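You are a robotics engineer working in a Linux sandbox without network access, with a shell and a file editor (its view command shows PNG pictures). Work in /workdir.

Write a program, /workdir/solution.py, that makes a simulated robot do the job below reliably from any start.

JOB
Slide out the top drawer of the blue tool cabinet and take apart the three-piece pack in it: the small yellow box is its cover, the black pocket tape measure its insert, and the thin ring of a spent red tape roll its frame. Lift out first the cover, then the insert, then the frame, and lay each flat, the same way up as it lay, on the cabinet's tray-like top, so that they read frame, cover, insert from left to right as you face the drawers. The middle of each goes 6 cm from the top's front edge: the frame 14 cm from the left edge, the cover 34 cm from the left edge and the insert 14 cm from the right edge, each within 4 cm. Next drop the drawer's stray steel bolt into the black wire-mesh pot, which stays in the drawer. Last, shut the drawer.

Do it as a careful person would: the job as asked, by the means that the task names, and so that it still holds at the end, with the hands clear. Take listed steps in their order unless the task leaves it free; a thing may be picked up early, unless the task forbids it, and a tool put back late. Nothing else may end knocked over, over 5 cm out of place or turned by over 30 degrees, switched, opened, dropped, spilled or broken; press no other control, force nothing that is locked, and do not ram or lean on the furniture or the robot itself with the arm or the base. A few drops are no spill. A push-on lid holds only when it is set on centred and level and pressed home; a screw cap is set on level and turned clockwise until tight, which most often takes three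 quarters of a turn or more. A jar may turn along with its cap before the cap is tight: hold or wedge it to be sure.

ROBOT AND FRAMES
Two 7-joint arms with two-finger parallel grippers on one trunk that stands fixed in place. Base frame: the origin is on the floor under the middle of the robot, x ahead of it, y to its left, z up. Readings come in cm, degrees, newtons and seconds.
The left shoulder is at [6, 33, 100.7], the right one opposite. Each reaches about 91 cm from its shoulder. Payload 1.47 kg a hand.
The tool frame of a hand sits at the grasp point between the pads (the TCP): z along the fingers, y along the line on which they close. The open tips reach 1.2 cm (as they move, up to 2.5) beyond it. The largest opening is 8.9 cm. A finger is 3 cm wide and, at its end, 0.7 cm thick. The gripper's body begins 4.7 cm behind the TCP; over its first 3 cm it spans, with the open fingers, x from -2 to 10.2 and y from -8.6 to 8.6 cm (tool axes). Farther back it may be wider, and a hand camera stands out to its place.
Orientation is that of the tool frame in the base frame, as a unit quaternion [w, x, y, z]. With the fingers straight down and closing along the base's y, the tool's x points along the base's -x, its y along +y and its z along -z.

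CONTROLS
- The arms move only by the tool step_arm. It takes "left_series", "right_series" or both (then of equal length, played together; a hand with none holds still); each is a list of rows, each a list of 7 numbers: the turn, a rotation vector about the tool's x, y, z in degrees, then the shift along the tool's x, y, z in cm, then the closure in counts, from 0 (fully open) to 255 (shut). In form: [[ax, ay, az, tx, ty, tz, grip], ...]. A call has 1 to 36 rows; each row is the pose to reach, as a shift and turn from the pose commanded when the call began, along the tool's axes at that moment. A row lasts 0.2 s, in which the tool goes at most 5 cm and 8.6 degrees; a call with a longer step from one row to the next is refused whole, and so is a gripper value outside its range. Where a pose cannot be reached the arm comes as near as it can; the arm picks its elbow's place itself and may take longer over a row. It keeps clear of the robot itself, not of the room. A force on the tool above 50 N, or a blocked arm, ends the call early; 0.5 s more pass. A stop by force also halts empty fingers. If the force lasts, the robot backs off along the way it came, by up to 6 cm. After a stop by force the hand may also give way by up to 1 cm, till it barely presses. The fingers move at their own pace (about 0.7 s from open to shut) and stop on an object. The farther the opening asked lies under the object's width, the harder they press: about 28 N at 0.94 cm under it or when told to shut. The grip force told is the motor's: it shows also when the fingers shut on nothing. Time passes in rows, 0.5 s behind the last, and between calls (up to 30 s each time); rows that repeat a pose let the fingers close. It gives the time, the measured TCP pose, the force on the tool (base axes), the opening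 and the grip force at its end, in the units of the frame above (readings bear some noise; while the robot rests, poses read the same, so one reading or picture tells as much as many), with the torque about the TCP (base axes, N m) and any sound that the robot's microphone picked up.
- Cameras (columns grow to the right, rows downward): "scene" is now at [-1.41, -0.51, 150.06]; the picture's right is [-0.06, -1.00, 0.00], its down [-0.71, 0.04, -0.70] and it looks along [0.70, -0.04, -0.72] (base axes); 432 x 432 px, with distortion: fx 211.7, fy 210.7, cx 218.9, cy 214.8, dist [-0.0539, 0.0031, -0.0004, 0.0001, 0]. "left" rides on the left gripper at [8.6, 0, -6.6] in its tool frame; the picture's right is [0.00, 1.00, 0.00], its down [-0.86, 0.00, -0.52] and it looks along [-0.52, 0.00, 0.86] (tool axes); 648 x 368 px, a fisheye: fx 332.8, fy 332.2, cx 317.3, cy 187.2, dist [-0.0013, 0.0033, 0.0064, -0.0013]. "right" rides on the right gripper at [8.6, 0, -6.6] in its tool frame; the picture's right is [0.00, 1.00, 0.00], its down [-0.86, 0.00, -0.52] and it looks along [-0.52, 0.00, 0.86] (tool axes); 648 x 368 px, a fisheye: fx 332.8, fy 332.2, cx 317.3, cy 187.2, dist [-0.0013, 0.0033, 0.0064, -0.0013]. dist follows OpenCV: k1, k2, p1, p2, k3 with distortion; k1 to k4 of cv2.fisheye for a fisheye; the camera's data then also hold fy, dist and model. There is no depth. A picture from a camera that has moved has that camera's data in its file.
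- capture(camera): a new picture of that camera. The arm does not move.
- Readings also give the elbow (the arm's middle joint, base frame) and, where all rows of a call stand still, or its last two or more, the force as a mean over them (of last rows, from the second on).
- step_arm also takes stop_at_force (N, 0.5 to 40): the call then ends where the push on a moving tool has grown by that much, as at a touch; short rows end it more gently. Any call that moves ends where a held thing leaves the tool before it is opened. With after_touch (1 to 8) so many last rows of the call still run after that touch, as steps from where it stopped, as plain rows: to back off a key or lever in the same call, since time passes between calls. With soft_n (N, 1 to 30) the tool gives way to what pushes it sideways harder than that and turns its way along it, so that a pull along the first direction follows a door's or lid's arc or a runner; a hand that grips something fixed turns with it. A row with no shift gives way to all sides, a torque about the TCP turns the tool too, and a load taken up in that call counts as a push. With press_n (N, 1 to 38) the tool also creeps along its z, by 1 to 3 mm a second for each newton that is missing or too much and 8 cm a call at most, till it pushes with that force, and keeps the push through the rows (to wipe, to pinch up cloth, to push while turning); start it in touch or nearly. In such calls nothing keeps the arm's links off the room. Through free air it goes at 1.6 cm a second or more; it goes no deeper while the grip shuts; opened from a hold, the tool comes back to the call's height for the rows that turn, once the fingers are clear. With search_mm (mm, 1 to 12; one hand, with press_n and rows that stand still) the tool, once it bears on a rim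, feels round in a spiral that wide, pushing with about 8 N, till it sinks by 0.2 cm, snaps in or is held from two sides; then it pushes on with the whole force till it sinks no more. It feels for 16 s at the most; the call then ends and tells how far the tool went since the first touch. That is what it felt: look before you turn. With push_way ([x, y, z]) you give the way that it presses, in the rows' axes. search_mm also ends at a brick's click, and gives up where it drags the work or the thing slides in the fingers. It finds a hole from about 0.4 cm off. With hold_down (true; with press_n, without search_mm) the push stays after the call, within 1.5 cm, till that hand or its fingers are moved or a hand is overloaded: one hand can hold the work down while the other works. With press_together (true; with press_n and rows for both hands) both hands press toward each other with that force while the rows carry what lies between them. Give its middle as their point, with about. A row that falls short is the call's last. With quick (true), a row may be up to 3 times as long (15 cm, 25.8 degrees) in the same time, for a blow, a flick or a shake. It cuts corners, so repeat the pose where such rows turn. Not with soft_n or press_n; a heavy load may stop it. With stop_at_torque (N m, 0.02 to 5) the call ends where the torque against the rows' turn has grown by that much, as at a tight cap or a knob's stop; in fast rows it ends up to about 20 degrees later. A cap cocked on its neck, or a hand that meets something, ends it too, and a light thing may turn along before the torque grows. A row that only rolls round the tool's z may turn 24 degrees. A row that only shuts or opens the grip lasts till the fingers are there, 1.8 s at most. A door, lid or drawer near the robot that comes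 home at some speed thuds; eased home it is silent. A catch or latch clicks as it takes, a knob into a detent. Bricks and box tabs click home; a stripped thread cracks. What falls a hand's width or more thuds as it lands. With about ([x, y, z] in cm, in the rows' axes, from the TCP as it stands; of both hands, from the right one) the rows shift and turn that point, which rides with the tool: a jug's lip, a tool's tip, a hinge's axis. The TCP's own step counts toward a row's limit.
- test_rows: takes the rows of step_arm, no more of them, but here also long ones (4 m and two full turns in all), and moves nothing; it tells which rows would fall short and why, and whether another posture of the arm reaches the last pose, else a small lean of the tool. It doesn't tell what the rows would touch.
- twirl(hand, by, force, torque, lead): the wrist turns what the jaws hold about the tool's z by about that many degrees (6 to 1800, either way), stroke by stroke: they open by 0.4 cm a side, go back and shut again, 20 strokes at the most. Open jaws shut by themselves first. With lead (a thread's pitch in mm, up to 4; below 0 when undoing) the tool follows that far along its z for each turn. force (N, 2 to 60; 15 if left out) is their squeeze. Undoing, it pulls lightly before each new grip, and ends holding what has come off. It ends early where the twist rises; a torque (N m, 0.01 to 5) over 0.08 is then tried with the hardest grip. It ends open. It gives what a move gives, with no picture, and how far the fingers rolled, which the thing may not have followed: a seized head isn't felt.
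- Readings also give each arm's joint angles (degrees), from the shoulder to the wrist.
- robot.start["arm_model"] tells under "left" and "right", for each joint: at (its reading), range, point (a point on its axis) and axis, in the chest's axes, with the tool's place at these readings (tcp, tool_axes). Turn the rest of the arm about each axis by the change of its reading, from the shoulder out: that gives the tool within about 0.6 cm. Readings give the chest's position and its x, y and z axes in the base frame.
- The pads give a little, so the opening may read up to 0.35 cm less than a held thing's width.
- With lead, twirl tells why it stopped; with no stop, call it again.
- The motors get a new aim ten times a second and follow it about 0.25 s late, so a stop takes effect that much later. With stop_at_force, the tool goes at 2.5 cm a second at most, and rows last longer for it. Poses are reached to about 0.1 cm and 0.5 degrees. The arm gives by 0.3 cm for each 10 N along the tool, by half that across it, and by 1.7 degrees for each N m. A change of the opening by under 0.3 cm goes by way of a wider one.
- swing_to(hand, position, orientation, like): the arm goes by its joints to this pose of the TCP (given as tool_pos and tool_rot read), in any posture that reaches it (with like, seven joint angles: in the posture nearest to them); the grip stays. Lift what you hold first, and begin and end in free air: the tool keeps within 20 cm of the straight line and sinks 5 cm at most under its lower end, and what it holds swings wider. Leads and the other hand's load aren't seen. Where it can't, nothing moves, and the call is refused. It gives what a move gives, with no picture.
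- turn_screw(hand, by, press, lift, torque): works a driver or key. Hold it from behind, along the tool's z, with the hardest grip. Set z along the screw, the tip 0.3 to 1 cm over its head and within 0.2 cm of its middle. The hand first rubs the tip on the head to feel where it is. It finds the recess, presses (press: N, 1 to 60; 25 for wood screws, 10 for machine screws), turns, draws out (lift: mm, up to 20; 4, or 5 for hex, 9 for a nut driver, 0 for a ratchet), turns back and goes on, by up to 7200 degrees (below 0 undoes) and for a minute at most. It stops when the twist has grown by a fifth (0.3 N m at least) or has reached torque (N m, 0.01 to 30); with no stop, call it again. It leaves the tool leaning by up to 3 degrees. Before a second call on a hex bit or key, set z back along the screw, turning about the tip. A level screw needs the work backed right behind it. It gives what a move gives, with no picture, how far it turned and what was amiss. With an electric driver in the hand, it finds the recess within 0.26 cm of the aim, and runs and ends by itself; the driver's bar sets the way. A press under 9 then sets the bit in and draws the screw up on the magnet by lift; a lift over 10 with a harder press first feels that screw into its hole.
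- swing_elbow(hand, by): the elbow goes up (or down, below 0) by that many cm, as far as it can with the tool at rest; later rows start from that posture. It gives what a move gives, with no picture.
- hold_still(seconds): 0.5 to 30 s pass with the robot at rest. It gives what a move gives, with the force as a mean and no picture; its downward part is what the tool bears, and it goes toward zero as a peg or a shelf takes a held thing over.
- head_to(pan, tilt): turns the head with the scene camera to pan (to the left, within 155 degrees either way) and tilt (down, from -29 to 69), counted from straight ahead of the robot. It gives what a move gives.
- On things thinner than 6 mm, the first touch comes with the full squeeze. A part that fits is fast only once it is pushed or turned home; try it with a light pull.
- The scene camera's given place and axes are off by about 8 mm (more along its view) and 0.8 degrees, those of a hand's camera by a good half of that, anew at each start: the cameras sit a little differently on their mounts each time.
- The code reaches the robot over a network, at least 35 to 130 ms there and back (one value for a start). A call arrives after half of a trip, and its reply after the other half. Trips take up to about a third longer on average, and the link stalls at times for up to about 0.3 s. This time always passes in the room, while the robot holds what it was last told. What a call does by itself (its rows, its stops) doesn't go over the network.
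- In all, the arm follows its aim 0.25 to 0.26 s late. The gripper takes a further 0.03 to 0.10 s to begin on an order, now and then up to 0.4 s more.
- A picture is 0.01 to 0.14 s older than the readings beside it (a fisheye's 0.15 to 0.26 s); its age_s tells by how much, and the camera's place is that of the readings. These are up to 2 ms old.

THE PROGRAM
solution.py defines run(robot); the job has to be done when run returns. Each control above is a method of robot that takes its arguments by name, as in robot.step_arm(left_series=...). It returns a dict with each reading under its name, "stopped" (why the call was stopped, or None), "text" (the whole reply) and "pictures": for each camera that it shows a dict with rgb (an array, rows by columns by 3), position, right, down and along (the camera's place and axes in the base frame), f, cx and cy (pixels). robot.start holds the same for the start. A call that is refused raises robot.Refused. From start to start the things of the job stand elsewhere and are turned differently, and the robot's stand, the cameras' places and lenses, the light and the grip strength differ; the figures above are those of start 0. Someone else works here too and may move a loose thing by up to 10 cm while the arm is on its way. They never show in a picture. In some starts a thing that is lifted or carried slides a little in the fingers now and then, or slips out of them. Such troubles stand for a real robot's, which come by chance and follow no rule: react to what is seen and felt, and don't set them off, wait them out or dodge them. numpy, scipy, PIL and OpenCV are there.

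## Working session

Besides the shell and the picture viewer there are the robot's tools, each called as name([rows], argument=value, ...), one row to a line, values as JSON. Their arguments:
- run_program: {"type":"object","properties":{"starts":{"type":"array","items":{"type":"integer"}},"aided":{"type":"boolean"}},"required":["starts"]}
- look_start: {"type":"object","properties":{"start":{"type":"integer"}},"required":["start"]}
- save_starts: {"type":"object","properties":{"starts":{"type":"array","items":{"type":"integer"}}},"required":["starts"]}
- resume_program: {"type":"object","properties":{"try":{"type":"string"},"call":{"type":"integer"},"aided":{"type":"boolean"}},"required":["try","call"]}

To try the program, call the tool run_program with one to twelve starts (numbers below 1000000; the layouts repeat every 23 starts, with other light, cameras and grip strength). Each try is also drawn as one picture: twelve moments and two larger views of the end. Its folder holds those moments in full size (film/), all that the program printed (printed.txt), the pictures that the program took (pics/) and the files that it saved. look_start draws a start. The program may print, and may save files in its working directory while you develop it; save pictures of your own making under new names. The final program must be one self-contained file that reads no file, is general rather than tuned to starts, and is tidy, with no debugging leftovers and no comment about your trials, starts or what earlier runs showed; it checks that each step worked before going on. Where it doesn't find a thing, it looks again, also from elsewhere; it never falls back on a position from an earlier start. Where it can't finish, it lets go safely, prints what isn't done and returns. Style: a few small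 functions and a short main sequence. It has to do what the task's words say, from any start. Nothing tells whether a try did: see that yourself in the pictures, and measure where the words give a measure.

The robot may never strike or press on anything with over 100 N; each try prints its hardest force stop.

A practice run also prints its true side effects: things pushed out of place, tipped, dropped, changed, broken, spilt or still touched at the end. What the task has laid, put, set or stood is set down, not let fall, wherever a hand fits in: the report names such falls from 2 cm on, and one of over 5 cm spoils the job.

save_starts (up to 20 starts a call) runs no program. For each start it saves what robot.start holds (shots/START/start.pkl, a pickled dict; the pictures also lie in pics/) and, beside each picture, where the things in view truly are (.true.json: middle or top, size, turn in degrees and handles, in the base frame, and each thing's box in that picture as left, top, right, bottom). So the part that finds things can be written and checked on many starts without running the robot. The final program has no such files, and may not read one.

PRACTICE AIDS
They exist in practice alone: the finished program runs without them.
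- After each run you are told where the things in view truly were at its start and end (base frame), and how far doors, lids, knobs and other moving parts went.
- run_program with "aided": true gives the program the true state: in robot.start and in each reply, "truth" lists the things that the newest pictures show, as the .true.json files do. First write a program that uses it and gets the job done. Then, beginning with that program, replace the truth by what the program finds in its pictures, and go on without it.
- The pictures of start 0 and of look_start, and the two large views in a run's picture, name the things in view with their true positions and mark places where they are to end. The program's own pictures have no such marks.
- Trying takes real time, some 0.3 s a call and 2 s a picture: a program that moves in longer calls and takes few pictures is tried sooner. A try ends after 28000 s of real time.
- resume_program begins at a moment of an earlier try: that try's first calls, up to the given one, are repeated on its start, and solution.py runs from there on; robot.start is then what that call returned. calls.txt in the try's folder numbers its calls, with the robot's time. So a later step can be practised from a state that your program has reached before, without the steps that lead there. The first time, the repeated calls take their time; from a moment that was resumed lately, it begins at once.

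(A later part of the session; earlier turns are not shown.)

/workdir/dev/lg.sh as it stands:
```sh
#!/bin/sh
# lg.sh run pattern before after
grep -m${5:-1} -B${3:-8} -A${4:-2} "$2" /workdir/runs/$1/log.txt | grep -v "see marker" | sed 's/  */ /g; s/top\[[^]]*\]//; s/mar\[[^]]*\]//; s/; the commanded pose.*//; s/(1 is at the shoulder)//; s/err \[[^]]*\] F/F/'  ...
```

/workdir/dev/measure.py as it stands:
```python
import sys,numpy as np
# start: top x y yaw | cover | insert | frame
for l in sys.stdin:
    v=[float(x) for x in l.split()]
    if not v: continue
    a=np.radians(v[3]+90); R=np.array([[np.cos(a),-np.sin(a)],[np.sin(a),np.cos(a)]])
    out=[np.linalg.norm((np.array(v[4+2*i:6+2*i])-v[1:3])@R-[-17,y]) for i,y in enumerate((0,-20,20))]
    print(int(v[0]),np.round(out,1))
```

run_program(starts=[275,276,277,278,279,280,281,282,283,284,285,286])

```text
start 275: the program ran to its end; ended at 424 s after 197 calls; force stops 0; side effects: none; picture: runs/042_start275/film.png
truly, at the start (base frame, cm): top tool cabinet drawer middle [81.2, 0.0, 85.2], slid to 0.0 (shut 0.0, open 37.5); tool cabinet top top [91.8, 0.0, 96.0], turned -90.0 degrees
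truly, at the end (base frame, cm): top tool cabinet drawer middle [81.2, 0.0, 85.2], slid to -0.0 (shut 0.0, open 37.5); washer box middle [75.7, 0.1, 97.5], turned 180.0 degrees; tool cabinet top top [91.8, 0.0, 96.0], turned -90.0 degrees; pocket tape measure middle [74.2, -19.7, 97.3], turned 179.0 degrees; spent tape roll middle [75.9, 20.5, 97.0], turned -169.0 degrees; pen pot middle [104.6, -11.9, 86.8], turned 40.0 degrees
truly, parts that move: top tool cabinet drawer slides from 0 (shut) to 375 (open) mm: 0 at the start, 0 to 375 on the way, -0 at the end; second tool cabinet drawer slides from 0 (shut) to 375 (open) mm: 0 at the start, 0 to 0 on the way, 0 at the end; third tool cabinet drawer slides from 0 (shut) to 375 (open) mm: 0 at the start, 0 to 0 on the way, 0 at the end
Setback: the left hand did not get through: stopped in row 12 (left hand): the held thing left the tool; the commanded pose is now the measured one
Setback: the bolt had to be shifted into the open first
Setback: the right hand did not get through: stopped in row 12 (right hand): the held thing left the tool; the commanded pose is now the measured one
The job is done.

start 276: the program ran to its end; ended at 308 s after 136 calls; force stops 0; side effects: none; picture: runs/042_start276/film.png
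truly, at the start (base frame, cm): top tool cabinet drawer middle [81.2, 5.0, 85.2], slid to 0.0 (shut 0.0, open 37.5); tool cabinet top top [91.8, 5.0, 96.0], turned -90.0 degrees
truly, at the end (base frame, cm): top tool cabinet drawer middle [81.2, 5.0, 85.2], slid to -0.0 (shut 0.0, open 37.5); washer box middle [76.8, 4.6, 97.5], turned 165.0 degrees; tool cabinet top top [91.8, 5.0, 96.0], turned -90.0 degrees; pocket tape measure middle [75.1, -15.3, 97.3], turned 180.0 degrees; spent tape roll middle [76.2, 24.6, 97.0], turned 178.0 degrees; bolt middle [99.5, -17.9, 83.0], turned 65.0 degrees; pen pot middle [98.4, -17.7, 86.8], turned 80.0 degrees
truly, parts that move: top tool cabinet drawer slides from 0 (shut) to 375 (open) mm: 0 at the start, 0 to 375 on the way, -0 at the end; second tool cabinet drawer slides from 0 (shut) to 375 (open) mm: 0 at the start, 0 to 0 on the way, 0 at the end; third tool cabinet drawer slides from 0 (shut) to 375 (open) mm: 0 at the start, 0 to 0 on the way, 0 at the end
Setback: it found no way there; nothing moved
The job is done.

start 277: the program ran to its end; ended at 330 s after 147 calls; force stops 0; side effects: none; picture: runs/042_start277/film.png
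truly, at the start (base frame, cm): top tool cabinet drawer middle [81.2, 5.0, 85.2], slid to 0.0 (shut 0.0, open 37.5); tool cabinet top top [91.8, 5.0, 96.0], turned -90.0 degrees
truly, at the end (base frame, cm): top tool cabinet drawer middle [81.2, 5.0, 85.2], slid to -0.0 (shut 0.0, open 37.5); washer box middle [75.6, 5.8, 97.5], turned -180.0 degrees; tool cabinet top top [91.8, 5.0, 96.0], turned -90.0 degrees; pocket tape measure middle [74.6, -14.4, 97.3], turned -165.0 degrees; spent tape roll middle [76.1, 25.4, 97.0], turned 174.0 degrees
truly, parts that move: top tool cabinet drawer slides from 0 (shut) to 375 (open) mm: 0 at the start, 0 to 375 on the way, -0 at the end; second tool cabinet drawer slides from 0 (shut) to 375 (open) mm: 0 at the start, 0 to 0 on the way, 0 at the end; third tool cabinet drawer slides from 0 (shut) to 375 (open) mm: 0 at the start, 0 to 0 on the way, 0 at the end
The job is done.

start 278: the program ran to its end; ended at 297 s after 138 calls; force stops 0; side effects: none; picture: runs/042_start278/film.png
truly, at the start (base frame, cm): top tool cabinet drawer middle [76.2, 5.0, 85.2], slid to 0.0 (shut 0.0, open 37.5); tool cabinet top top [86.8, 5.0, 96.0], turned -90.0 degrees
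truly, at the end (base frame, cm): top tool cabinet drawer middle [76.2, 5.0, 85.2], slid to -0.0 (shut 0.0, open 37.5); washer box middle [70.8, 5.1, 97.5], turned -179.0 degrees; tool cabinet top top [86.8, 5.0, 96.0], turned -90.0 degrees; pocket tape measure middle [69.7, -15.0, 97.3], turned -179.0 degrees; spent tape roll middle [70.6, 25.0, 97.0], turned -162.0 degrees; bolt middle [101.2, 5.0, 83.0], turned 71.0 degrees; pen pot middle [99.9, 5.0, 86.8], turned 155.0 degrees
truly, parts that move: top tool cabinet drawer slides from 0 (shut) to 375 (open) mm: 0 at the start, 0 to 375 on the way, -0 at the end; second tool cabinet drawer slides from 0 (shut) to 375 (open) mm: 0 at the start, 0 to 0 on the way, 0 at the end; third tool cabinet drawer slides from 0 (shut) to 375 (open) mm: 0 at the start, 0 to 0 on the way, 0 at the end
The job is done.

start 279: the program ran to its end; ended at 329 s after 147 calls; force stops 0; side effects: none; picture: runs/042_start279/film.png
truly, at the start (base frame, cm): top tool cabinet drawer middle [81.2, 5.0, 85.2], slid to 0.0 (shut 0.0, open 37.5); tool cabinet top top [91.8, 5.0, 96.0], turned -90.0 degrees
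truly, at the end (base frame, cm): top tool cabinet drawer middle [81.2, 5.0, 85.2], slid to -0.0 (shut 0.0, open 37.5); washer box middle [75.9, 5.4, 97.5], turned -180.0 degrees; tool cabinet top top [91.8, 5.0, 96.0], turned -90.0 degrees; pocket tape measure middle [74.7, -14.6, 97.3], turned -165.0 degrees; spent tape roll middle [75.9, 25.6, 97.0], turned -160.0 degrees
truly, parts that move: top tool cabinet drawer slides from 0 (shut) to 375 (open) mm: 0 at the start, 0 to 375 on the way, -0 at the end; second tool cabinet drawer slides from 0 (shut) to 375 (open) mm: 0 at the start, 0 to 0 on the way, 0 at the end; third tool cabinet drawer slides from 0 (shut) to 375 (open) mm: 0 at the start, 0 to 0 on the way, 0 at the end
The job is done.

start 280: the program ran to its end; ended at 348 s after 158 calls; force stops 0; side effects: none; picture: runs/042_start280/film.png
truly, at the start (base frame, cm): top tool cabinet drawer middle [81.2, 5.0, 85.2], slid to 0.0 (shut 0.0, open 37.5); tool cabinet top top [91.8, 5.0, 96.0], turned -90.0 degrees
truly, at the end (base frame, cm): top tool cabinet drawer middle [81.2, 5.0, 85.2], slid to -0.0 (shut 0.0, open 37.5); washer box middle [75.7, 5.2, 97.5], turned -180.0 degrees; tool cabinet top top [91.8, 5.0, 96.0], turned -90.0 degrees; pocket tape measure middle [74.7, -14.9, 97.3], turned -165.0 degrees; spent tape roll middle [75.9, 25.3, 97.0], turned -160.0 degrees; pen pot middle [101.6, -20.8, 86.8], turned 88.0 degrees
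truly, parts that move: top tool cabinet drawer slides from 0 (shut) to 375 (open) mm: 0 at the start, 0 to 375 on the way, -0 at the end; second tool cabinet drawer slides from 0 (shut) to 375 (open) mm: 0 at the start, 0 to 0 on the way, 0 at the end; third tool cabinet drawer slides from 0 (shut) to 375 (open) mm: 0 at the start, 0 to 0 on the way, 0 at the end; fourth tool cabinet drawer slides from 0 (shut) to 375 (open) mm: 0 at the start, 0 to 0 on the way, 0 at the end
Setback: the bolt had to be shifted into the open first
The job is done.

start 281: the program ran to its end; ended at 412 s after 194 calls; force stops 0; side effects: none; picture: runs/042_start281/film.png
truly, at the start (base frame, cm): top tool cabinet drawer middle [57.4, -57.4, 85.2], slid to 0.0 (shut 0.0, open 37.5); tool cabinet top top [64.9, -64.9, 96.0], turned -135.0 degrees
truly, at the end (base frame, cm): top tool cabinet drawer middle [57.4, -57.4, 85.2], slid to -0.0 (shut 0.0, open 37.5); washer box middle [54.0, -53.6, 97.5], turned 135.0 degrees; tool cabinet top top [64.9, -64.9, 96.0], turned -135.0 degrees; pocket tape measure middle [39.0, -66.9, 97.3], turned 134.0 degrees; spent tape roll middle [68.0, -39.6, 97.0], turned 133.0 degrees
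truly, parts that move: top tool cabinet drawer slides from 0 (shut) to 375 (open) mm: 0 at the start, 0 to 294.4 on the way, -0 at the end; second tool cabinet drawer slides from 0 (shut) to 375 (open) mm: 0 at the start, 0 to 0 on the way, 0 at the end; third tool cabinet drawer slides from 0 (shut) to 375 (open) mm: 0 at the start, 0 to 0 on the way, 0 at the end; fourth tool cabinet drawer slides from 0 (shut) to 375 (open) mm: 0 at the start, 0 to 0 on the way, 0 at the end
Setback: the right hand did not get through: stopped in row 10 (right hand): the held thing left the tool; the commanded pose is now the measured one
Setback: the bolt had to be shifted into the open first
Setback: the right hand did not get through: stopped in row 9 (right hand): the held thing left the tool; the commanded pose is now the measured one
The job is done.

start 282: the program ran to its end; ended at 385 s after 165 calls; force stops 0; side effects: none; picture: runs/042_start282/film.png
truly, at the start (base frame, cm): top tool cabinet drawer middle [86.2, 0.0, 85.2], slid to 0.0 (shut 0.0, open 37.5); tool cabinet top top [96.8, 0.0, 96.0], turned -90.0 degrees
truly, at the end (base frame, cm): top tool cabinet drawer middle [86.2, 0.0, 85.2], slid to -0.0 (shut 0.0, open 37.5); washer box middle [80.8, 0.2, 97.5], turned 165.0 degrees; tool cabinet top top [96.8, 0.0, 96.0], turned -90.0 degrees; pocket tape measure middle [79.5, -19.7, 97.3], turned -179.0 degrees; spent tape roll middle [80.5, 20.3, 97.0], turned -173.0 degrees; pen pot middle [100.3, 3.4, 86.8], turned 112.0 degrees
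truly, parts that move: top tool cabinet drawer slides from 0 (shut) to 375 (open) mm: 0 at the start, 0 to 375 on the way, -0 at the end; second tool cabinet drawer slides from 0 (shut) to 375 (open) mm: 0 at the start, 0 to 0 on the way, 0 at the end; third tool cabinet drawer slides from 0 (shut) to 375 (open) mm: 0 at the start, 0 to 0 on the way, 0 at the end; fourth tool cabinet drawer slides from 0 (shut) to 375 (open) mm: 0 at the start, 0 to 0 on the way, 0 at the end
Setback: the bolt had to be shifted into the open first
The job is done.

start 283: the program ran to its end; ended at 349 s after 158 calls; force stops 0; side effects: none; picture: runs/042_start283/film.png
truly, at the start (base frame, cm): top tool cabinet drawer middle [81.2, 0.0, 85.2], slid to 0.0 (shut 0.0, open 37.5); tool cabinet top top [91.8, 0.0, 96.0], turned -90.0 degrees
truly, at the end (base frame, cm): top tool cabinet drawer middle [81.2, 0.0, 85.2], slid to -0.0 (shut 0.0, open 37.5); washer box middle [75.6, -0.4, 97.5], turned 180.0 degrees; tool cabinet top top [91.8, 0.0, 96.0], turned -90.0 degrees; pocket tape measure middle [74.4, -20.6, 97.3], turned -180.0 degrees; spent tape roll middle [75.6, 19.8, 97.0], turned -174.0 degrees; bolt middle [94.1, -24.8, 82.9], turned -142.0 degrees; pen pot middle [94.4, -25.3, 86.8], turned 21.0 degrees
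truly, parts that move: top tool cabinet drawer slides from 0 (shut) to 375 (open) mm: 0 at the start, 0 to 375 on the way, -0 at the end; second tool cabinet drawer slides from 0 (shut) to 375 (open) mm: 0 at the start, 0 to 0 on the way, 0 at the end; third tool cabinet drawer slides from 0 (shut) to 375 (open) mm: 0 at the start, 0 to 0 on the way, 0 at the end
Setback: the bolt had to be shifted into the open first
The job is done.

start 284: the program ran to its end; ended at 330 s after 151 calls; force stops 0; side effects: none; picture: runs/042_start284/film.png
truly, at the start (base frame, cm): top tool cabinet drawer middle [76.2, 0.0, 85.2], slid to 0.0 (shut 0.0, open 37.5); tool cabinet top top [86.8, 0.0, 96.0], turned -90.0 degrees
truly, at the end (base frame, cm): top tool cabinet drawer middle [76.2, 0.0, 85.2], slid to -0.0 (shut 0.0, open 37.5); washer box middle [71.8, 0.2, 97.5], turned -180.0 degrees; tool cabinet top top [86.8, 0.0, 96.0], turned -90.0 degrees; pocket tape measure middle [70.6, -19.6, 97.3], turned -179.0 degrees; spent tape roll middle [71.4, 20.5, 97.0], turned -180.0 degrees
truly, parts that move: top tool cabinet drawer slides from 0 (shut) to 375 (open) mm: 0 at the start, 0 to 375 on the way, -0 at the end; second tool cabinet drawer slides from 0 (shut) to 375 (open) mm: 0 at the start, 0 to 0 on the way, 0 at the end; third tool cabinet drawer slides from 0 (shut) to 375 (open) mm: 0 at the start, 0 to 0 on the way, 0 at the end
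The job is done.

start 285: the program ran to its end; ended at 320 s after 147 calls; force stops 0; side effects: none; picture: runs/042_start285/film.png
truly, at the start (base frame, cm): top tool cabinet drawer middle [76.2, 10.0, 85.2], slid to 0.0 (shut 0.0, open 37.5); tool cabinet top top [86.8, 10.0, 96.0], turned -90.0 degrees
truly, at the end (base frame, cm): top tool cabinet drawer middle [76.2, 10.0, 85.2], slid to -0.0 (shut 0.0, open 37.5); washer box middle [70.9, 10.4, 97.5], turned -180.0 degrees; tool cabinet top top [86.8, 10.0, 96.0], turned -90.0 degrees; pocket tape measure middle [69.7, -9.5, 97.3], turned 180.0 degrees; spent tape roll middle [71.0, 30.5, 97.0], turned -164.0 degrees
truly, parts that move: top tool cabinet drawer slides from 0 (shut) to 375 (open) mm: 0 at the start, 0 to 375 on the way, -0 at the end; second tool cabinet drawer slides from 0 (shut) to 375 (open) mm: 0 at the start, 0 to 0 on the way, 0 at the end; third tool cabinet drawer slides from 0 (shut) to 375 (open) mm: 0 at the start, 0 to 0 on the way, 0 at the end
The job is done.

start 286: the program ran to its end; ended at 311 s after 141 calls; force stops 0; side effects: none; picture: runs/042_start286/film.png
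truly, at the start (base frame, cm): top tool cabinet drawer middle [81.2, 5.0, 85.2], slid to 0.0 (shut 0.0, open 37.5); tool cabinet top top [91.8, 5.0, 96.0], turned -90.0 degrees
truly, at the end (base frame, cm): top tool cabinet drawer middle [81.2, 5.0, 85.2], slid to -0.0 (shut 0.0, open 37.5); washer box middle [76.7, 5.0, 97.5], turned 165.0 degrees; tool cabinet top top [91.8, 5.0, 96.0], turned -90.0 degrees; pocket tape measure middle [74.9, -15.1, 97.3], turned -179.0 degrees; spent tape roll middle [76.4, 25.0, 97.0], turned 174.0 degrees; bolt middle [99.2, -18.7, 82.9], turned 29.0 degrees; pen pot middle [99.9, -19.9, 86.8], turned 81.0 degrees
truly, parts that move: top tool cabinet drawer slides from 0 (shut) to 375 (open) mm: 0 at the start, 0 to 375 on the way, -0 at the end; second tool cabinet drawer slides from 0 (shut) to 375 (open) mm: 0 at the start, 0 to 0 on the way, 0 at the end; third tool cabinet drawer slides from 0 (shut) to 375 (open) mm: 0 at the start, 0 to 0 on the way, 0 at the end
The job is done.
```

```bash
cd /workdir; python dev/measure.py <<'EOF'
275 91.8 0 -90 75.7 0.1 74.2 -19.7 75.9 20.5
276 91.8 5 -90 76.8 4.6 75.1 -15.3 76.2 24.6
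277 91.8 5 -90 75.6 5.8 74.6 -14.4 76.1 25.4
278 86.8 5 -90 70.8 5.1 69.7 -15.0 70.6 25.0
279 91.8 5 -90 75.9 5.4 74.7 -14.6 75.9 25.6
280 91.8 5 -90 75.7 5.2 74.7 -14.9 75.9 25.3
281 64.9 -64.9 -135 54.0 -53.6 39.0 -66.9 68.0 -39.6
282 96.8 0 -90 80.8 0.2 79.5 -19.7 80.5 20.3
283 91.8 0 -90 75.6 -0.4 74.4 -20.6 75.6 19.8
284 86.8 0 -90 71.8 0.2 70.6 -19.6 71.4 20.5
285 86.8 10 -90 70.9 10.4 69.7 -9.5 71.0 30.5
286 91.8 5 -90 76.7 5.0 74.9 -15.1 76.4 25.0
EOF
python dev/potsheet.py 042; grep -n "swing\|efus" runs/042_start276/calls.txt | tr '\n' ';'; echo; head -14 runs/042_start276/calls.txt | tr '\n' ';'; echo; grep -n "swing\|efus" runs/042_start286/calls.txt | tr '\n' ';'; echo; grep -l "REFUSED swing" runs/*/log.txt
```

```text
275 [0.9 0.7 1.2]
276 [2.  0.4 1.5]
277 [1.1 0.6 1.4]
278 [1.  0.1 0.8]
279 [1.2 0.4 1.3]
280 [0.9 0.1 1.1]
281 [1.3 0.3 1.3]
282 [1.  0.4 0.8]
283 [0.9 0.7 0.8]
284 [2.  0.9 1.7]
285 [1.2 0.5 1.3]
286 [1.9 0.1 1.6]
1:1 3.4 s swing_to;2:2 6.2 s swing_to;4:4 9.6 s swing_to;6:6 13.6 s swing_to;14:14 37.3 s swing_to;20:20 57.0 s swing_to;21:21 60.0 s swing_to;42:42 101.1 s swing_to;43:43 103.9 s swing_to;64:64 144.5 s swing_to;65:65 147.1 s swing_to;86:86 191.5 s swing_to;87:87 194.4 s swing_to;135:135 308.4 s swing_to;
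1 3.4 s swing_to;2 6.2 s swing_to;3 6.2 s capture;4 9.6 s swing_to;5 9.7 s capture;6 13.6 s swing_to;7 16.8 s step_arm;8 20.9 s step_arm;9 22.6 s step_arm;10 28.6 s step_arm;11 30.2 s step_arm;12 32.0 s step_arm;13 34.6 s step_arm;14 37.3 s swing_to;
1:1 3.3 s swing_to;2:2 6.1 s swing_to;4:4 9.4 s swing_to;6:6 13.5 s swing_to;14:14 37.7 s swing_to;20:20 57.5 s swing_to;21:21 60.1 s swing_to;42:42 101.0 s swing_to;43:43 103.8 s swing_to;64:64 144.4 s swing_to;65:65 147.1 s swing_to;86:86 191.0 s swing_to;87:87 193.8 s swing_to;141:141 310.9 s swing_to;
runs/017_start28/log.txt
runs/017_start29/log.txt
runs/017_start44/log.txt
runs/019_start81/log.txt
runs/033_start236/log.txt
```

View /workdir/dev/pics/pots.png

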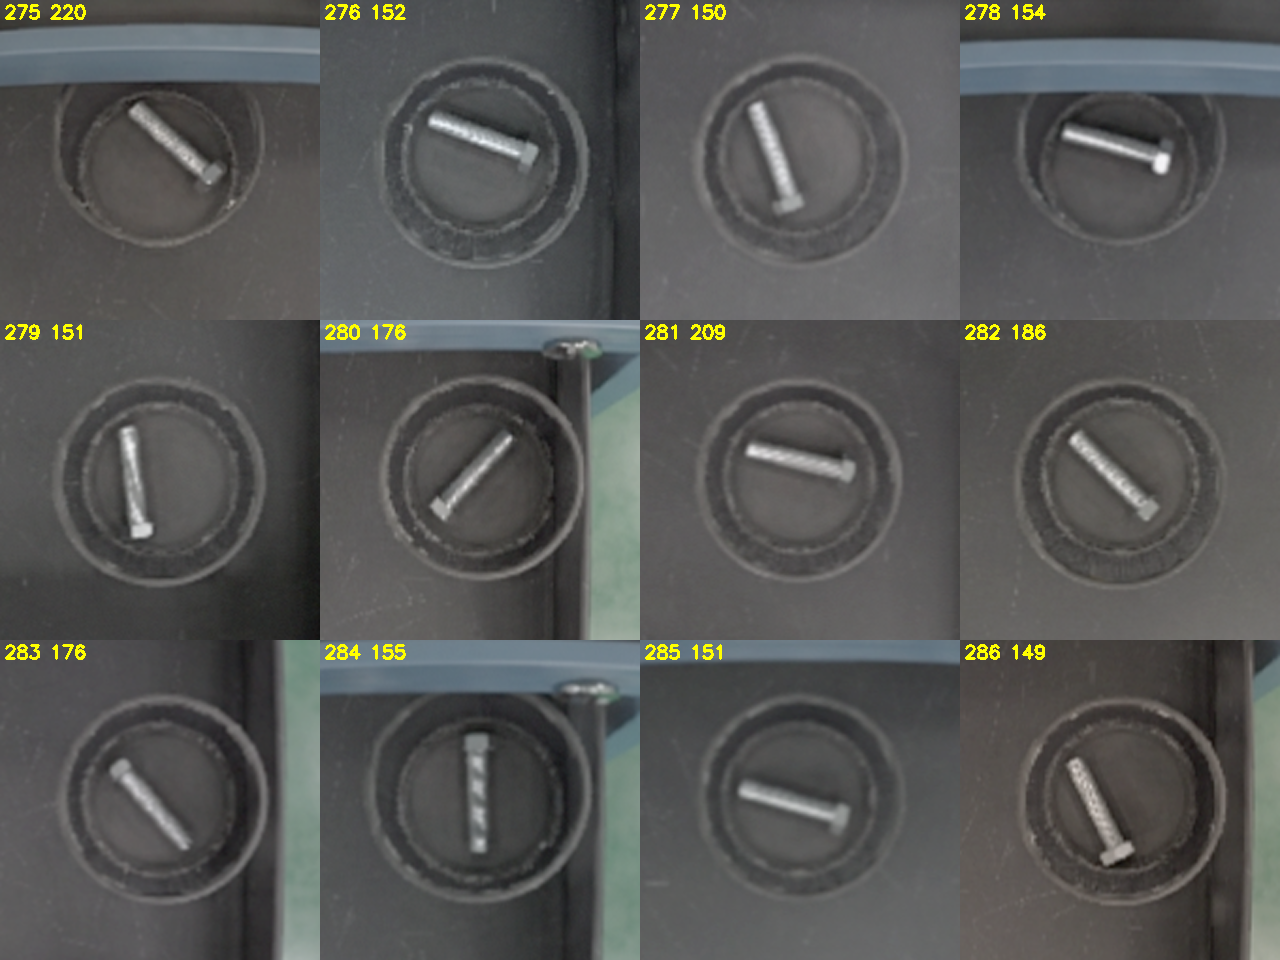

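```bash
cd /workdir; for r in 033_start236 019_start81 017_start44; do echo == $r; W=170 dev/lg.sh $r "REFUSED swing" 2 6 1 | grep -v " see \|VIEW"; done; sed -n '115,136p' runs/042_start276/calls.txt | tr '\n' ';'
```

```text
== 033_start236
REFUSED swing_to it found no way there; nothing moved
44 t105.3 swing left [-45.7 43.5 128. 0. 20. 0. ] F [-0.9, 0.2, -0.6] gap 8.74 J [ 15 52 29 45 -58 49 50] 
PRINT Setback: it found no way there; nothing moved
45 t108.4 swing left [-45.7 43.5 128. 0. 20. 0. ] F [0.8, 0.0, 0.1] gap 8.74 J [-47 -43 2 104 16 104 -39] 
46 t111.2 swing right [-22. 0. 120. 0. 50. 0.] F [0.4, -0.4, 0.5] gap 0.03 J [ 7 -10 36 106 -37 49 61] 
48 t113.5 move right [-22.8 0. 112. -0. 28. 0. ] F [0.6, -0.1, -0.6] gap 8.9 J [ 9 0 34 101 -21 60 51] 
== 019_start81
REFUSED swing_to it found no way there; nothing moved
136 t283.8 swing left [-35.8 38.6 128. -0.2 20. 0. ] F [-0.4, -0.1, 0.1] gap 8.87 J [ 26 -25 -16 144 -40 20 42] 
PRINT Setback: it found no way there; nothing moved
137 t288.1 swing left [-35.8 38.6 128. -0.2 20. 0. ] F [0.4, -0.6, -0.5] gap 8.87 J [-47 -43 2 104 16 104 -39] 
138 t291.0 swing right [-22. 0. 120. 0. 50. 0.] F [-0.4, -0.9, 0.1] gap 8.87 J [ 14 -15 41 108 -37 58 70] 
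139 t294.4 move right [-44.9 -2.3 103.5 0. 0. 0. ] F [-0.2, 0.1, -1.6] gap 0.03 J [ 32 -22 32 124 12 76 59] 
140 t296.6 move right [-44.9 -2.3 97.2 0. 0. 0. ] F [-0.7, 0.8, 1.3] gap 0.03 J [ 32 -21 35 133 13 65 59] 
== 017_start44
13 t34.7 move right [-27.1 5.4 91.6 89.9 -0.1 -90.7] F [-0.3, -0.4, 0.5] gap 5.81 J [ 46 24 20 131 -116 86 63] 
14 t37.3 move right [-27.3 5.4 110. 90. 0.3 -90.2] F [-0.1, -0.4, 0.5] gap 5.81 J [ 42 -2 21 130 -107 69 42] 
REFUSED swing_to it found no way there; nothing moved
15 t37.3 swing right [-15. 5.4 108. 0. 0. 0. ] F [-0.1, -0.4, 0.5] gap 5.81 J [ 42 -2 21 130 -107 69 42] 
PRINT Setback: it found no way there; nothing moved
16 t38.8 swing right [-33.1 5.4 104.6 90. 0. -90. ] F [-0.8, -0.6, 0.1] gap 5.81 J [ 46 0 26 137 -103 78 48] 
17 t42.0 move right [-29.1 5.4 91.6 90. 0. -90. ] F [0.3, 0.0, 0.3] gap 5.81 J [ 46 24 22 133 -115 88 63] 
18 t46.2 move right [-23.1 5.4 91.6 90. 0. -90. ] F [-0.8, 0.1, 0.2] gap 5.81 J [ 42 26 19 127 -121 82 62] 8 
19 t48.0 grip right 0.0 err F [1.3, 0.3, -0.5] gap 2.34 J [ 42 27 19 127 -121 83 62] 
115 256.6 s step_arm;116 256.6 s test_rows;117 259.6 s step_arm;118 259.7 s capture;119 261.8 s test_rows;120 263.2 s step_arm;121 263.2 s capture;122 263.4 s test_rows;123 266.6 s step_arm;124 266.6 s capture;125 272.0 s step_arm;126 274.2 s step_arm;127 277.4 s step_arm;128 293.8 s step_arm;129 297.0 s step_arm;130 299.0 s step_arm;131 301.4 s step_arm;132 301.4 s test_rows;133 304.2 s step_arm;134 304.3 s capture;135 308.4 s swing_to;
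```

run_program(starts=[287,288,289,290,291,292,293,294,295,296,297])

```text
start 287: the program ran to its end; ended at 364 s after 165 calls; force stops 0; side effects: none; picture: runs/043_start287/film.png
truly, at the start (base frame, cm): top tool cabinet drawer middle [81.2, 5.0, 85.2], slid to 0.0 (shut 0.0, open 37.5); tool cabinet top top [91.8, 5.0, 96.0], turned -90.0 degrees
truly, at the end (base frame, cm): top tool cabinet drawer middle [81.2, 5.0, 85.2], slid to -0.0 (shut 0.0, open 37.5); washer box middle [75.9, 5.8, 97.5], turned -180.0 degrees; tool cabinet top top [91.8, 5.0, 96.0], turned -90.0 degrees; pocket tape measure middle [74.6, -14.3, 97.3], turned 180.0 degrees; spent tape roll middle [76.0, 25.6, 97.0], turned 177.0 degrees
truly, parts that move: top tool cabinet drawer slides from 0 (shut) to 375 (open) mm: 0 at the start, 0 to 375 on the way, -0 at the end; second tool cabinet drawer slides from 0 (shut) to 375 (open) mm: 0 at the start, 0 to 0 on the way, 0 at the end; third tool cabinet drawer slides from 0 (shut) to 375 (open) mm: 0 at the start, 0 to 0 on the way, 0 at the end
Setback: it found no way there; nothing moved
Setback: the right hand did not get through: stopped in row 1 (right hand): the held thing left the tool; the commanded pose is now the measured one
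The job is done.

start 288: the program ran to its end; ended at 331 s after 149 calls; force stops 0; side effects: none; picture: runs/043_start288/film.png
truly, at the start (base frame, cm): top tool cabinet drawer middle [76.2, 5.0, 85.2], slid to 0.0 (shut 0.0, open 37.5); tool cabinet top top [86.8, 5.0, 96.0], turned -90.0 degrees
truly, at the end (base frame, cm): top tool cabinet drawer middle [76.2, 5.0, 85.2], slid to -0.0 (shut 0.0, open 37.5); washer box middle [71.4, 5.0, 97.5], turned -180.0 degrees; tool cabinet top top [86.8, 5.0, 96.0], turned -90.0 degrees; pocket tape measure middle [70.3, -15.0, 97.3], turned -179.0 degrees; spent tape roll middle [71.4, 24.7, 97.0], turned 179.0 degrees
truly, parts that move: top tool cabinet drawer slides from 0 (shut) to 375 (open) mm: 0 at the start, 0 to 375 on the way, -0 at the end; second tool cabinet drawer slides from 0 (shut) to 375 (open) mm: 0 at the start, 0 to 0 on the way, 0 at the end; third tool cabinet drawer slides from 0 (shut) to 375 (open) mm: 0 at the start, 0 to 0 on the way, 0 at the end
The job is done.

start 289: the program ran to its end; ended at 308 s after 139 calls; force stops 0; side effects: none; picture: runs/043_start289/film.png
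truly, at the start (base frame, cm): top tool cabinet drawer middle [81.2, 0.0, 85.2], slid to 0.0 (shut 0.0, open 37.5); tool cabinet top top [91.8, 0.0, 96.0], turned -90.0 degrees
truly, at the end (base frame, cm): top tool cabinet drawer middle [81.2, 0.0, 85.2], slid to -0.0 (shut 0.0, open 37.5); washer box middle [76.5, -0.3, 97.5], turned -164.0 degrees; tool cabinet top top [91.8, 0.0, 96.0], turned -90.0 degrees; pocket tape measure middle [75.0, -20.4, 97.3], turned -179.0 degrees; spent tape roll middle [75.9, 19.8, 97.0], turned -174.0 degrees; bolt middle [104.6, -10.0, 82.8], turned 9.0 degrees; pen pot middle [104.0, -9.6, 86.8], turned -15.0 degrees
truly, parts that move: top tool cabinet drawer slides from 0 (shut) to 375 (open) mm: 0 at the start, 0 to 375 on the way, -0 at the end; second tool cabinet drawer slides from 0 (shut) to 375 (open) mm: 0 at the start, 0 to 0 on the way, 0 at the end; third tool cabinet drawer slides from 0 (shut) to 375 (open) mm: 0 at the start, 0 to 0 on the way, 0 at the end
The job is done.

start 290: the program ran to its end; ended at 329 s after 149 calls; force stops 0; side effects: none; picture: runs/043_start290/film.png
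truly, at the start (base frame, cm): top tool cabinet drawer middle [76.2, 5.0, 85.2], slid to 0.0 (shut 0.0, open 37.5); tool cabinet top top [86.8, 5.0, 96.0], turned -90.0 degrees
truly, at the end (base frame, cm): top tool cabinet drawer middle [76.2, 5.0, 85.2], slid to -0.0 (shut 0.0, open 37.5); washer box middle [71.2, 4.9, 97.5], turned -180.0 degrees; tool cabinet top top [86.8, 5.0, 96.0], turned -90.0 degrees; pocket tape measure middle [69.6, -15.1, 97.3], turned -179.0 degrees; spent tape roll middle [70.8, 25.1, 97.0], turned -149.0 degrees
truly, parts that move: top tool cabinet drawer slides from 0 (shut) to 375 (open) mm: 0 at the start, 0 to 375 on the way, -0 at the end; second tool cabinet drawer slides from 0 (shut) to 375 (open) mm: 0 at the start, 0 to 0 on the way, 0 at the end; third tool cabinet drawer slides from 0 (shut) to 375 (open) mm: 0 at the start, 0 to 0 on the way, 0 at the end
The job is done.

start 291: the program ran to its end; ended at 469 s after 213 calls; force stops 0; side effects: none; picture: runs/043_start291/film.png
truly, at the start (base frame, cm): top tool cabinet drawer middle [81.2, 5.0, 85.2], slid to 0.0 (shut 0.0, open 37.5); tool cabinet top top [91.8, 5.0, 96.0], turned -90.0 degrees
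truly, at the end (base frame, cm): top tool cabinet drawer middle [81.2, 5.0, 85.2], slid to -0.0 (shut 0.0, open 37.5); washer box middle [75.8, 4.8, 97.5], turned 180.0 degrees; tool cabinet top top [91.8, 5.0, 96.0], turned -90.0 degrees; pocket tape measure middle [74.5, -15.2, 97.3], turned 180.0 degrees; spent tape roll middle [76.1, 24.6, 97.0], turned 171.0 degrees
truly, parts that move: top tool cabinet drawer slides from 0 (shut) to 375 (open) mm: 0 at the start, 0 to 375 on the way, -0 at the end; second tool cabinet drawer slides from 0 (shut) to 375 (open) mm: 0 at the start, 0 to 0 on the way, 0 at the end; third tool cabinet drawer slides from 0 (shut) to 375 (open) mm: 0 at the start, 0 to 0 on the way, 0 at the end
Setback: the right hand did not get through: stopped in row 10 (right hand): the held thing left the tool; the commanded pose is now the measured one
Setback: the bolt had to be shifted into the open first
Setback: the bolt had to be shifted into the open first
The job is done.

start 292: the program ran to its end; ended at 302 s after 138 calls; force stops 0; side effects: none; picture: runs/043_start292/film.png
truly, at the start (base frame, cm): top tool cabinet drawer middle [76.2, 5.0, 85.2], slid to 0.0 (shut 0.0, open 37.5); tool cabinet top top [86.8, 5.0, 96.0], turned -90.0 degrees
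truly, at the end (base frame, cm): top tool cabinet drawer middle [76.2, 5.0, 85.2], slid to -0.0 (shut 0.0, open 37.5); washer box middle [71.1, 5.0, 97.5], turned -180.0 degrees; tool cabinet top top [86.8, 5.0, 96.0], turned -90.0 degrees; pocket tape measure middle [69.7, -15.0, 97.3], turned -180.0 degrees; spent tape roll middle [71.3, 24.9, 97.0], turned 177.0 degrees; bolt middle [94.5, -15.0, 83.2], turned 36.0 degrees; pen pot middle [94.2, -15.4, 86.8], turned 92.0 degrees
truly, parts that move: top tool cabinet drawer slides from 0 (shut) to 375 (open) mm: 0 at the start, 0 to 375 on the way, -0 at the end; second tool cabinet drawer slides from 0 (shut) to 375 (open) mm: 0 at the start, 0 to 0 on the way, 0 at the end; third tool cabinet drawer slides from 0 (shut) to 375 (open) mm: 0 at the start, 0 to 0 on the way, 0 at the end
The job is done.

start 293: the program ran to its end; ended at 484 s after 266 calls; force stops 0; side effects: none; picture: runs/043_start293/film.png
truly, at the start (base frame, cm): top tool cabinet drawer middle [81.2, 5.0, 85.2], slid to 0.0 (shut 0.0, open 37.5); tool cabinet top top [91.8, 5.0, 96.0], turned -90.0 degrees
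truly, at the end (base frame, cm): top tool cabinet drawer middle [81.2, 5.0, 85.2], slid to -0.0 (shut 0.0, open 37.5); washer box middle [75.7, 4.7, 97.5], turned 180.0 degrees; tool cabinet top top [91.8, 5.0, 96.0], turned -90.0 degrees; pocket tape measure middle [74.6, -15.2, 97.3], turned 180.0 degrees; spent tape roll middle [75.7, 24.9, 97.0], turned -178.0 degrees; bolt middle [106.4, -1.4, 82.9], turned 84.0 degrees; pen pot middle [106.5, -1.6, 86.8], turned 52.0 degrees
truly, parts that move: top tool cabinet drawer slides from 0 (shut) to 375 (open) mm: 0 at the start, 0 to 375 on the way, -0 at the end; second tool cabinet drawer slides from 0 (shut) to 375 (open) mm: 0 at the start, 0 to 0 on the way, 0 at the end; third tool cabinet drawer slides from 0 (shut) to 375 (open) mm: 0 at the start, 0 to 0 on the way, 0 at the end; fourth tool cabinet drawer slides from 0 (shut) to 375 (open) mm: 0 at the start, 0 to 0 on the way, 0 at the end
Setback: the right hand did not get through: stopped in row 34 (right hand): the held thing left the tool; the commanded pose is now the measured one
Setback: the bolt had to be shifted into the open first
Setback: the bolt had to be shifted into the open first
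Setback: the right hand did not get through: stopped in row 12 (right hand): the held thing left the tool; the commanded pose is now the measured one
Setback: the bolt had to be shifted into the open first
The job is done.

start 294: the program ran to its end; ended at 395 s after 190 calls; force stops 0; side effects: none; picture: runs/043_start294/film.png
truly, at the start (base frame, cm): top tool cabinet drawer middle [64.5, -57.4, 85.2], slid to 0.0 (shut 0.0, open 37.5); tool cabinet top top [72.0, -64.9, 96.0], turned -135.0 degrees
truly, at the end (base frame, cm): top tool cabinet drawer middle [64.5, -57.4, 85.2], slid to -0.0 (shut 0.0, open 37.5); washer box middle [61.4, -53.5, 97.5], turned 135.0 degrees; tool cabinet top top [72.0, -64.9, 96.0], turned -135.0 degrees; pocket tape measure middle [46.4, -66.6, 97.3], turned 135.0 degrees; spent tape roll middle [75.5, -39.6, 97.0], turned 129.0 degrees
truly, parts that move: top tool cabinet drawer slides from 0 (shut) to 375 (open) mm: 0 at the start, 0 to 345.3 on the way, -0 at the end; second tool cabinet drawer slides from 0 (shut) to 375 (open) mm: 0 at the start, 0 to 0 on the way, 0 at the end; third tool cabinet drawer slides from 0 (shut) to 375 (open) mm: 0 at the start, 0 to 0 on the way, 0 at the end
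Setback: the bolt had to be shifted into the open first
Setback: the bolt had to be shifted into the open first
The job is done.

start 295: the program ran to its end; ended at 290 s after 132 calls; force stops 0; side effects: none; picture: runs/043_start295/film.png
truly, at the start (base frame, cm): top tool cabinet drawer middle [60.9, -60.9, 85.2], slid to 0.0 (shut 0.0, open 37.5); tool cabinet top top [68.4, -68.4, 96.0], turned -135.0 degrees
truly, at the end (base frame, cm): top tool cabinet drawer middle [60.9, -60.9, 85.2], slid to -0.0 (shut 0.0, open 37.5); washer box middle [57.7, -57.2, 97.5], turned 135.0 degrees; tool cabinet top top [68.4, -68.4, 96.0], turned -135.0 degrees; pocket tape measure middle [42.4, -70.1, 97.3], turned 134.0 degrees; spent tape roll middle [72.1, -43.6, 97.0], turned 115.0 degrees
truly, parts that move: top tool cabinet drawer slides from 0 (shut) to 375 (open) mm: 0 at the start, 0 to 340.4 on the way, -0 at the end; second tool cabinet drawer slides from 0 (shut) to 375 (open) mm: 0 at the start, 0 to 0 on the way, 0 at the end; third tool cabinet drawer slides from 0 (shut) to 375 (open) mm: 0 at the start, 0 to 0 on the way, 0 at the end; fourth tool cabinet drawer slides from 0 (shut) to 375 (open) mm: 0 at the start, 0 to 0 on the way, 0 at the end
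The job is done.

start 296: the program ran to its end; ended at 346 s after 149 calls; force stops 0; side effects: none; picture: runs/043_start296/film.png
truly, at the start (base frame, cm): top tool cabinet drawer middle [76.2, 5.0, 85.2], slid to 0.0 (shut 0.0, open 37.5); tool cabinet top top [86.8, 5.0, 96.0], turned -90.0 degrees
truly, at the end (base frame, cm): top tool cabinet drawer middle [76.2, 5.0, 85.2], slid to -0.0 (shut 0.0, open 37.5); washer box middle [71.2, 5.2, 97.5], turned -180.0 degrees; tool cabinet top top [86.8, 5.0, 96.0], turned -90.0 degrees; pocket tape measure middle [69.9, -15.0, 97.3], turned 180.0 degrees; spent tape roll middle [71.5, 25.0, 97.0], turned 175.0 degrees
truly, parts that move: top tool cabinet drawer slides from 0 (shut) to 375 (open) mm: 0 at the start, 0 to 375 on the way, -0 at the end; second tool cabinet drawer slides from 0 (shut) to 375 (open) mm: 0 at the start, 0 to 0 on the way, 0 at the end; third tool cabinet drawer slides from 0 (shut) to 375 (open) mm: 0 at the start, 0 to 0 on the way, 0 at the end
The job is done.

start 297: the program ran to its end; ended at 421 s after 185 calls; force stops 0; side effects: none; picture: runs/043_start297/film.png
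truly, at the start (base frame, cm): top tool cabinet drawer middle [86.2, 0.0, 85.2], slid to 0.0 (shut 0.0, open 37.5); tool cabinet top top [96.8, 0.0, 96.0], turned -90.0 degrees
truly, at the end (base frame, cm): top tool cabinet drawer middle [86.2, 0.0, 85.2], slid to -0.0 (shut 0.0, open 37.5); washer box middle [81.1, 0.0, 97.5], turned -179.0 degrees; tool cabinet top top [96.8, 0.0, 96.0], turned -90.0 degrees; pocket tape measure middle [79.8, -20.1, 97.3], turned -179.0 degrees; spent tape roll middle [81.2, 20.1, 97.0], turned -173.0 degrees
truly, parts that move: top tool cabinet drawer slides from 0 (shut) to 375 (open) mm: 0 at the start, 0 to 375 on the way, -0 at the end; second tool cabinet drawer slides from 0 (shut) to 375 (open) mm: 0 at the start, 0 to 0 on the way, 0 at the end; third tool cabinet drawer slides from 0 (shut) to 375 (open) mm: 0 at the start, 0 to 0 on the way, 0 at the end
Setback: the bolt had to be shifted into the open first
Setback: the hand does not hold the bolt
The job is done.
```

```bash
cd /workdir; python dev/measure.py <<'EOF'
287 91.8 5 -90 75.9 5.8 74.6 -14.3 76.0 25.6
288 86.8 5 -90 71.4 5.0 70.3 -15.0 71.4 24.7
289 91.8 0 -90 76.5 -0.3 75.0 -20.4 75.9 19.8
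290 86.8 5 -90 71.2 4.9 69.6 -15.1 70.8 25.1
291 91.8 5 -90 75.8 4.8 74.5 -15.2 76.1 24.6
292 86.8 5 -90 71.1 5.0 69.7 -15.0 71.3 24.9
293 91.8 5 -90 75.7 4.7 74.6 -15.2 75.7 24.9
294 72.0 -64.9 -135 61.4 -53.5 46.4 -66.6 75.5 -39.6
295 68.4 -68.4 -135 57.7 -57.2 42.4 -70.1 72.1 -43.6
296 86.8 5 -90 71.2 5.2 69.9 -15.0 71.5 25.0
297 96.8 0 -90 81.1 0.0 79.8 -20.1 81.2 20.1
EOF
python dev/potsheet.py 043; md5sum solution.py runs/043_start297/solution.py runs/042_start275/solution.py; grep -c "held thing left" runs/04[23]_start*/printed.txt | grep -v ":0"; grep -n "#" solution.py | cut -c1-130 | grep -v -- "-----"
```

```text
287 [1.4 0.7 1.3]
288 [1.6 0.5 1.6]
289 [1.7 0.4 1.1]
290 [1.4 0.2 1. ]
291 [1.  0.4 1.4]
292 [1.3 0.1 1.5]
293 [0.9 0.3 0.9]
294 [1.6 0.7 1.6]
295 [1.6 0.5 2.1]
296 [1.4 0.1 1.7]
297 [1.3 0.1 1.4]
30c82794f915568fc3132561359762db  solution.py
30c82794f915568fc3132561359762db  runs/043_start297/solution.py
30c82794f915568fc3132561359762db  runs/042_start275/solution.py
runs/042_start275/printed.txt:2
runs/042_start281/printed.txt:2
runs/043_start287/printed.txt:1
runs/043_start291/printed.txt:1
runs/043_start293/printed.txt:2
18:# The cabinet: its top with the raised rim, and the top drawer.
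23:PACK_Z = FLOOR_Z + 2.6  # the cover rests at this height, on the insert
25:# The middle of each piece goes this far from the front edge, and to this y.
28:LEEWAY = (3.2, 2.2)  # in x and y: the 4 cm allowed, less the doubt about where the cabinet stands
30:# The robot.
32:SAFE_Z = 103.5  # at this height a hand and its load clear the cabinet and all on it
34:DRAWER_SPOT = (0, -12)  # the arm nearer to this spot works the drawer and takes the bolt
35:TOP_VIEW = (-22, 0, 120, 0, 50, 0)  # a hand pose that shows the front of the top
38:FINGER_EDGES = [  # the outline of an open finger as its hand's camera sees it, in tool axes
80:    outline: tuple  # length, width, corner radius and, optionally, offset along the length
82:    edge: float = 0.5  # the width of the strips compared on either side
83:    line: float = 0.0  # if set, the mark is only a line of this width along the outline
89:    opening: float  # of the fingers, on the way down
90:    width: float  # of the thing, between the pads
91:    tips: float  # the fingertips' height over its foot
92:    slack: float = 0.0  # how far along it the pads may be from its middle
98:    size: tuple  # length, width, height
104:    supports: tuple = (FLOOR_Z,)  # the heights at which it may lie
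105:    headed: bool = False  # whether its yaw points to a head
242:        if z < RAIL_Z:  # the cabinet's top covers the back of the drawer
340:        self.way_out = None  # the pose through which the hand leaves a tight spot
341:        self.misses = []  # the poses that it has failed to reach or to grip at
509:# How the pads sit on a thing: their yaw, its skew from square, and their offsets from the thing's middle.
519:    firm: bool = True  # whether the grip is good enough for carrying
583:        head_rises = firm and abs(wrap(yaw - thing.place[3])) < 90  # if the hand has to be tilted over the pot
701:    arm.swing(np.array(TOP_VIEW))  # this also frees an arm that is too cramped to reach the other poses
822:    if name == "bolt" and grasp[5]:  # with the hand rolled, the upper finger would pass over it
914:    bolt.place[3] += wrap(grasp[3] - bolt.place[3], 180)  # the pads have set it square
```

View /workdir/dev/pics/pots.png

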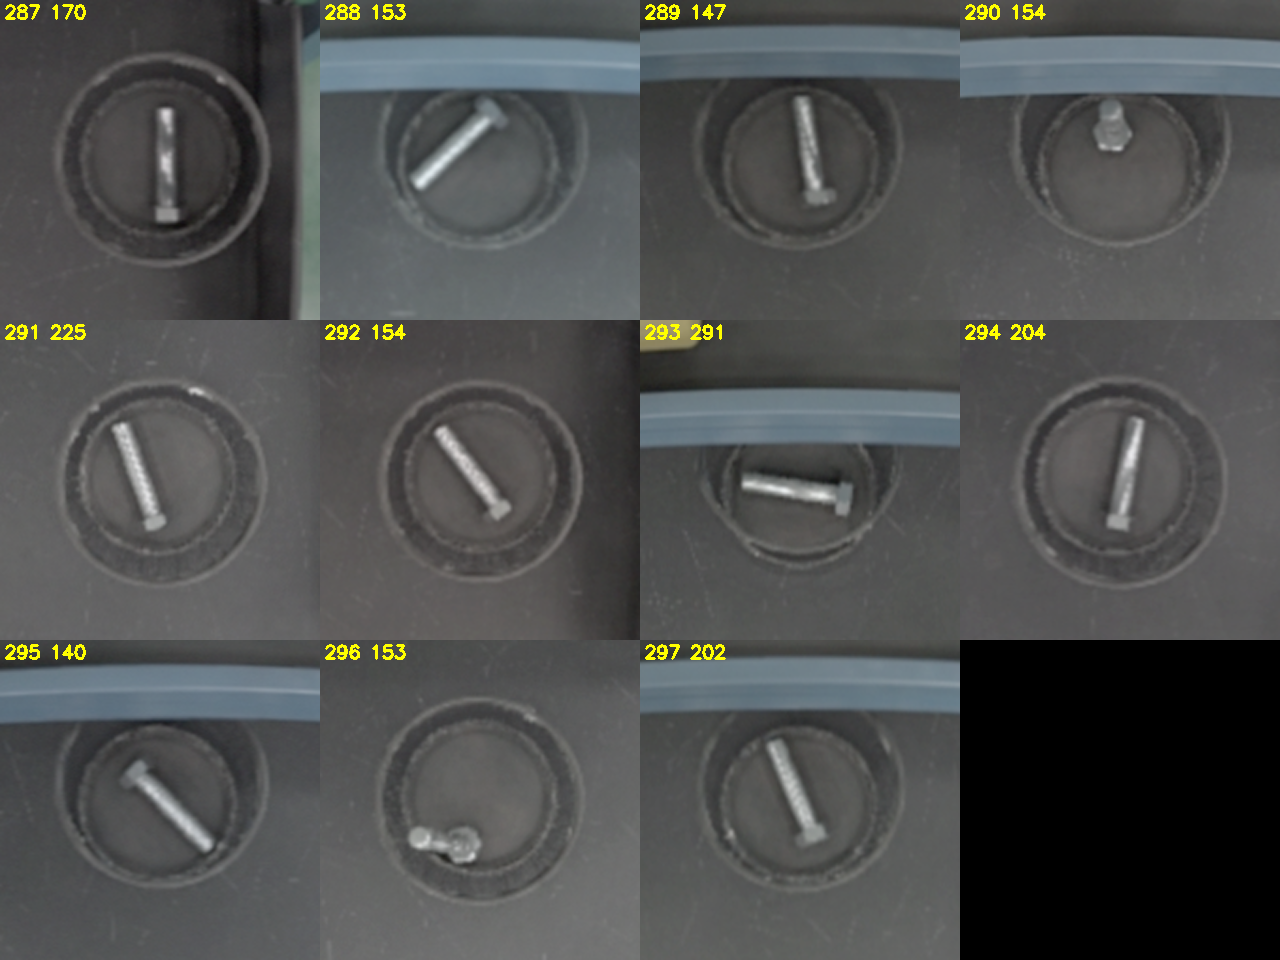

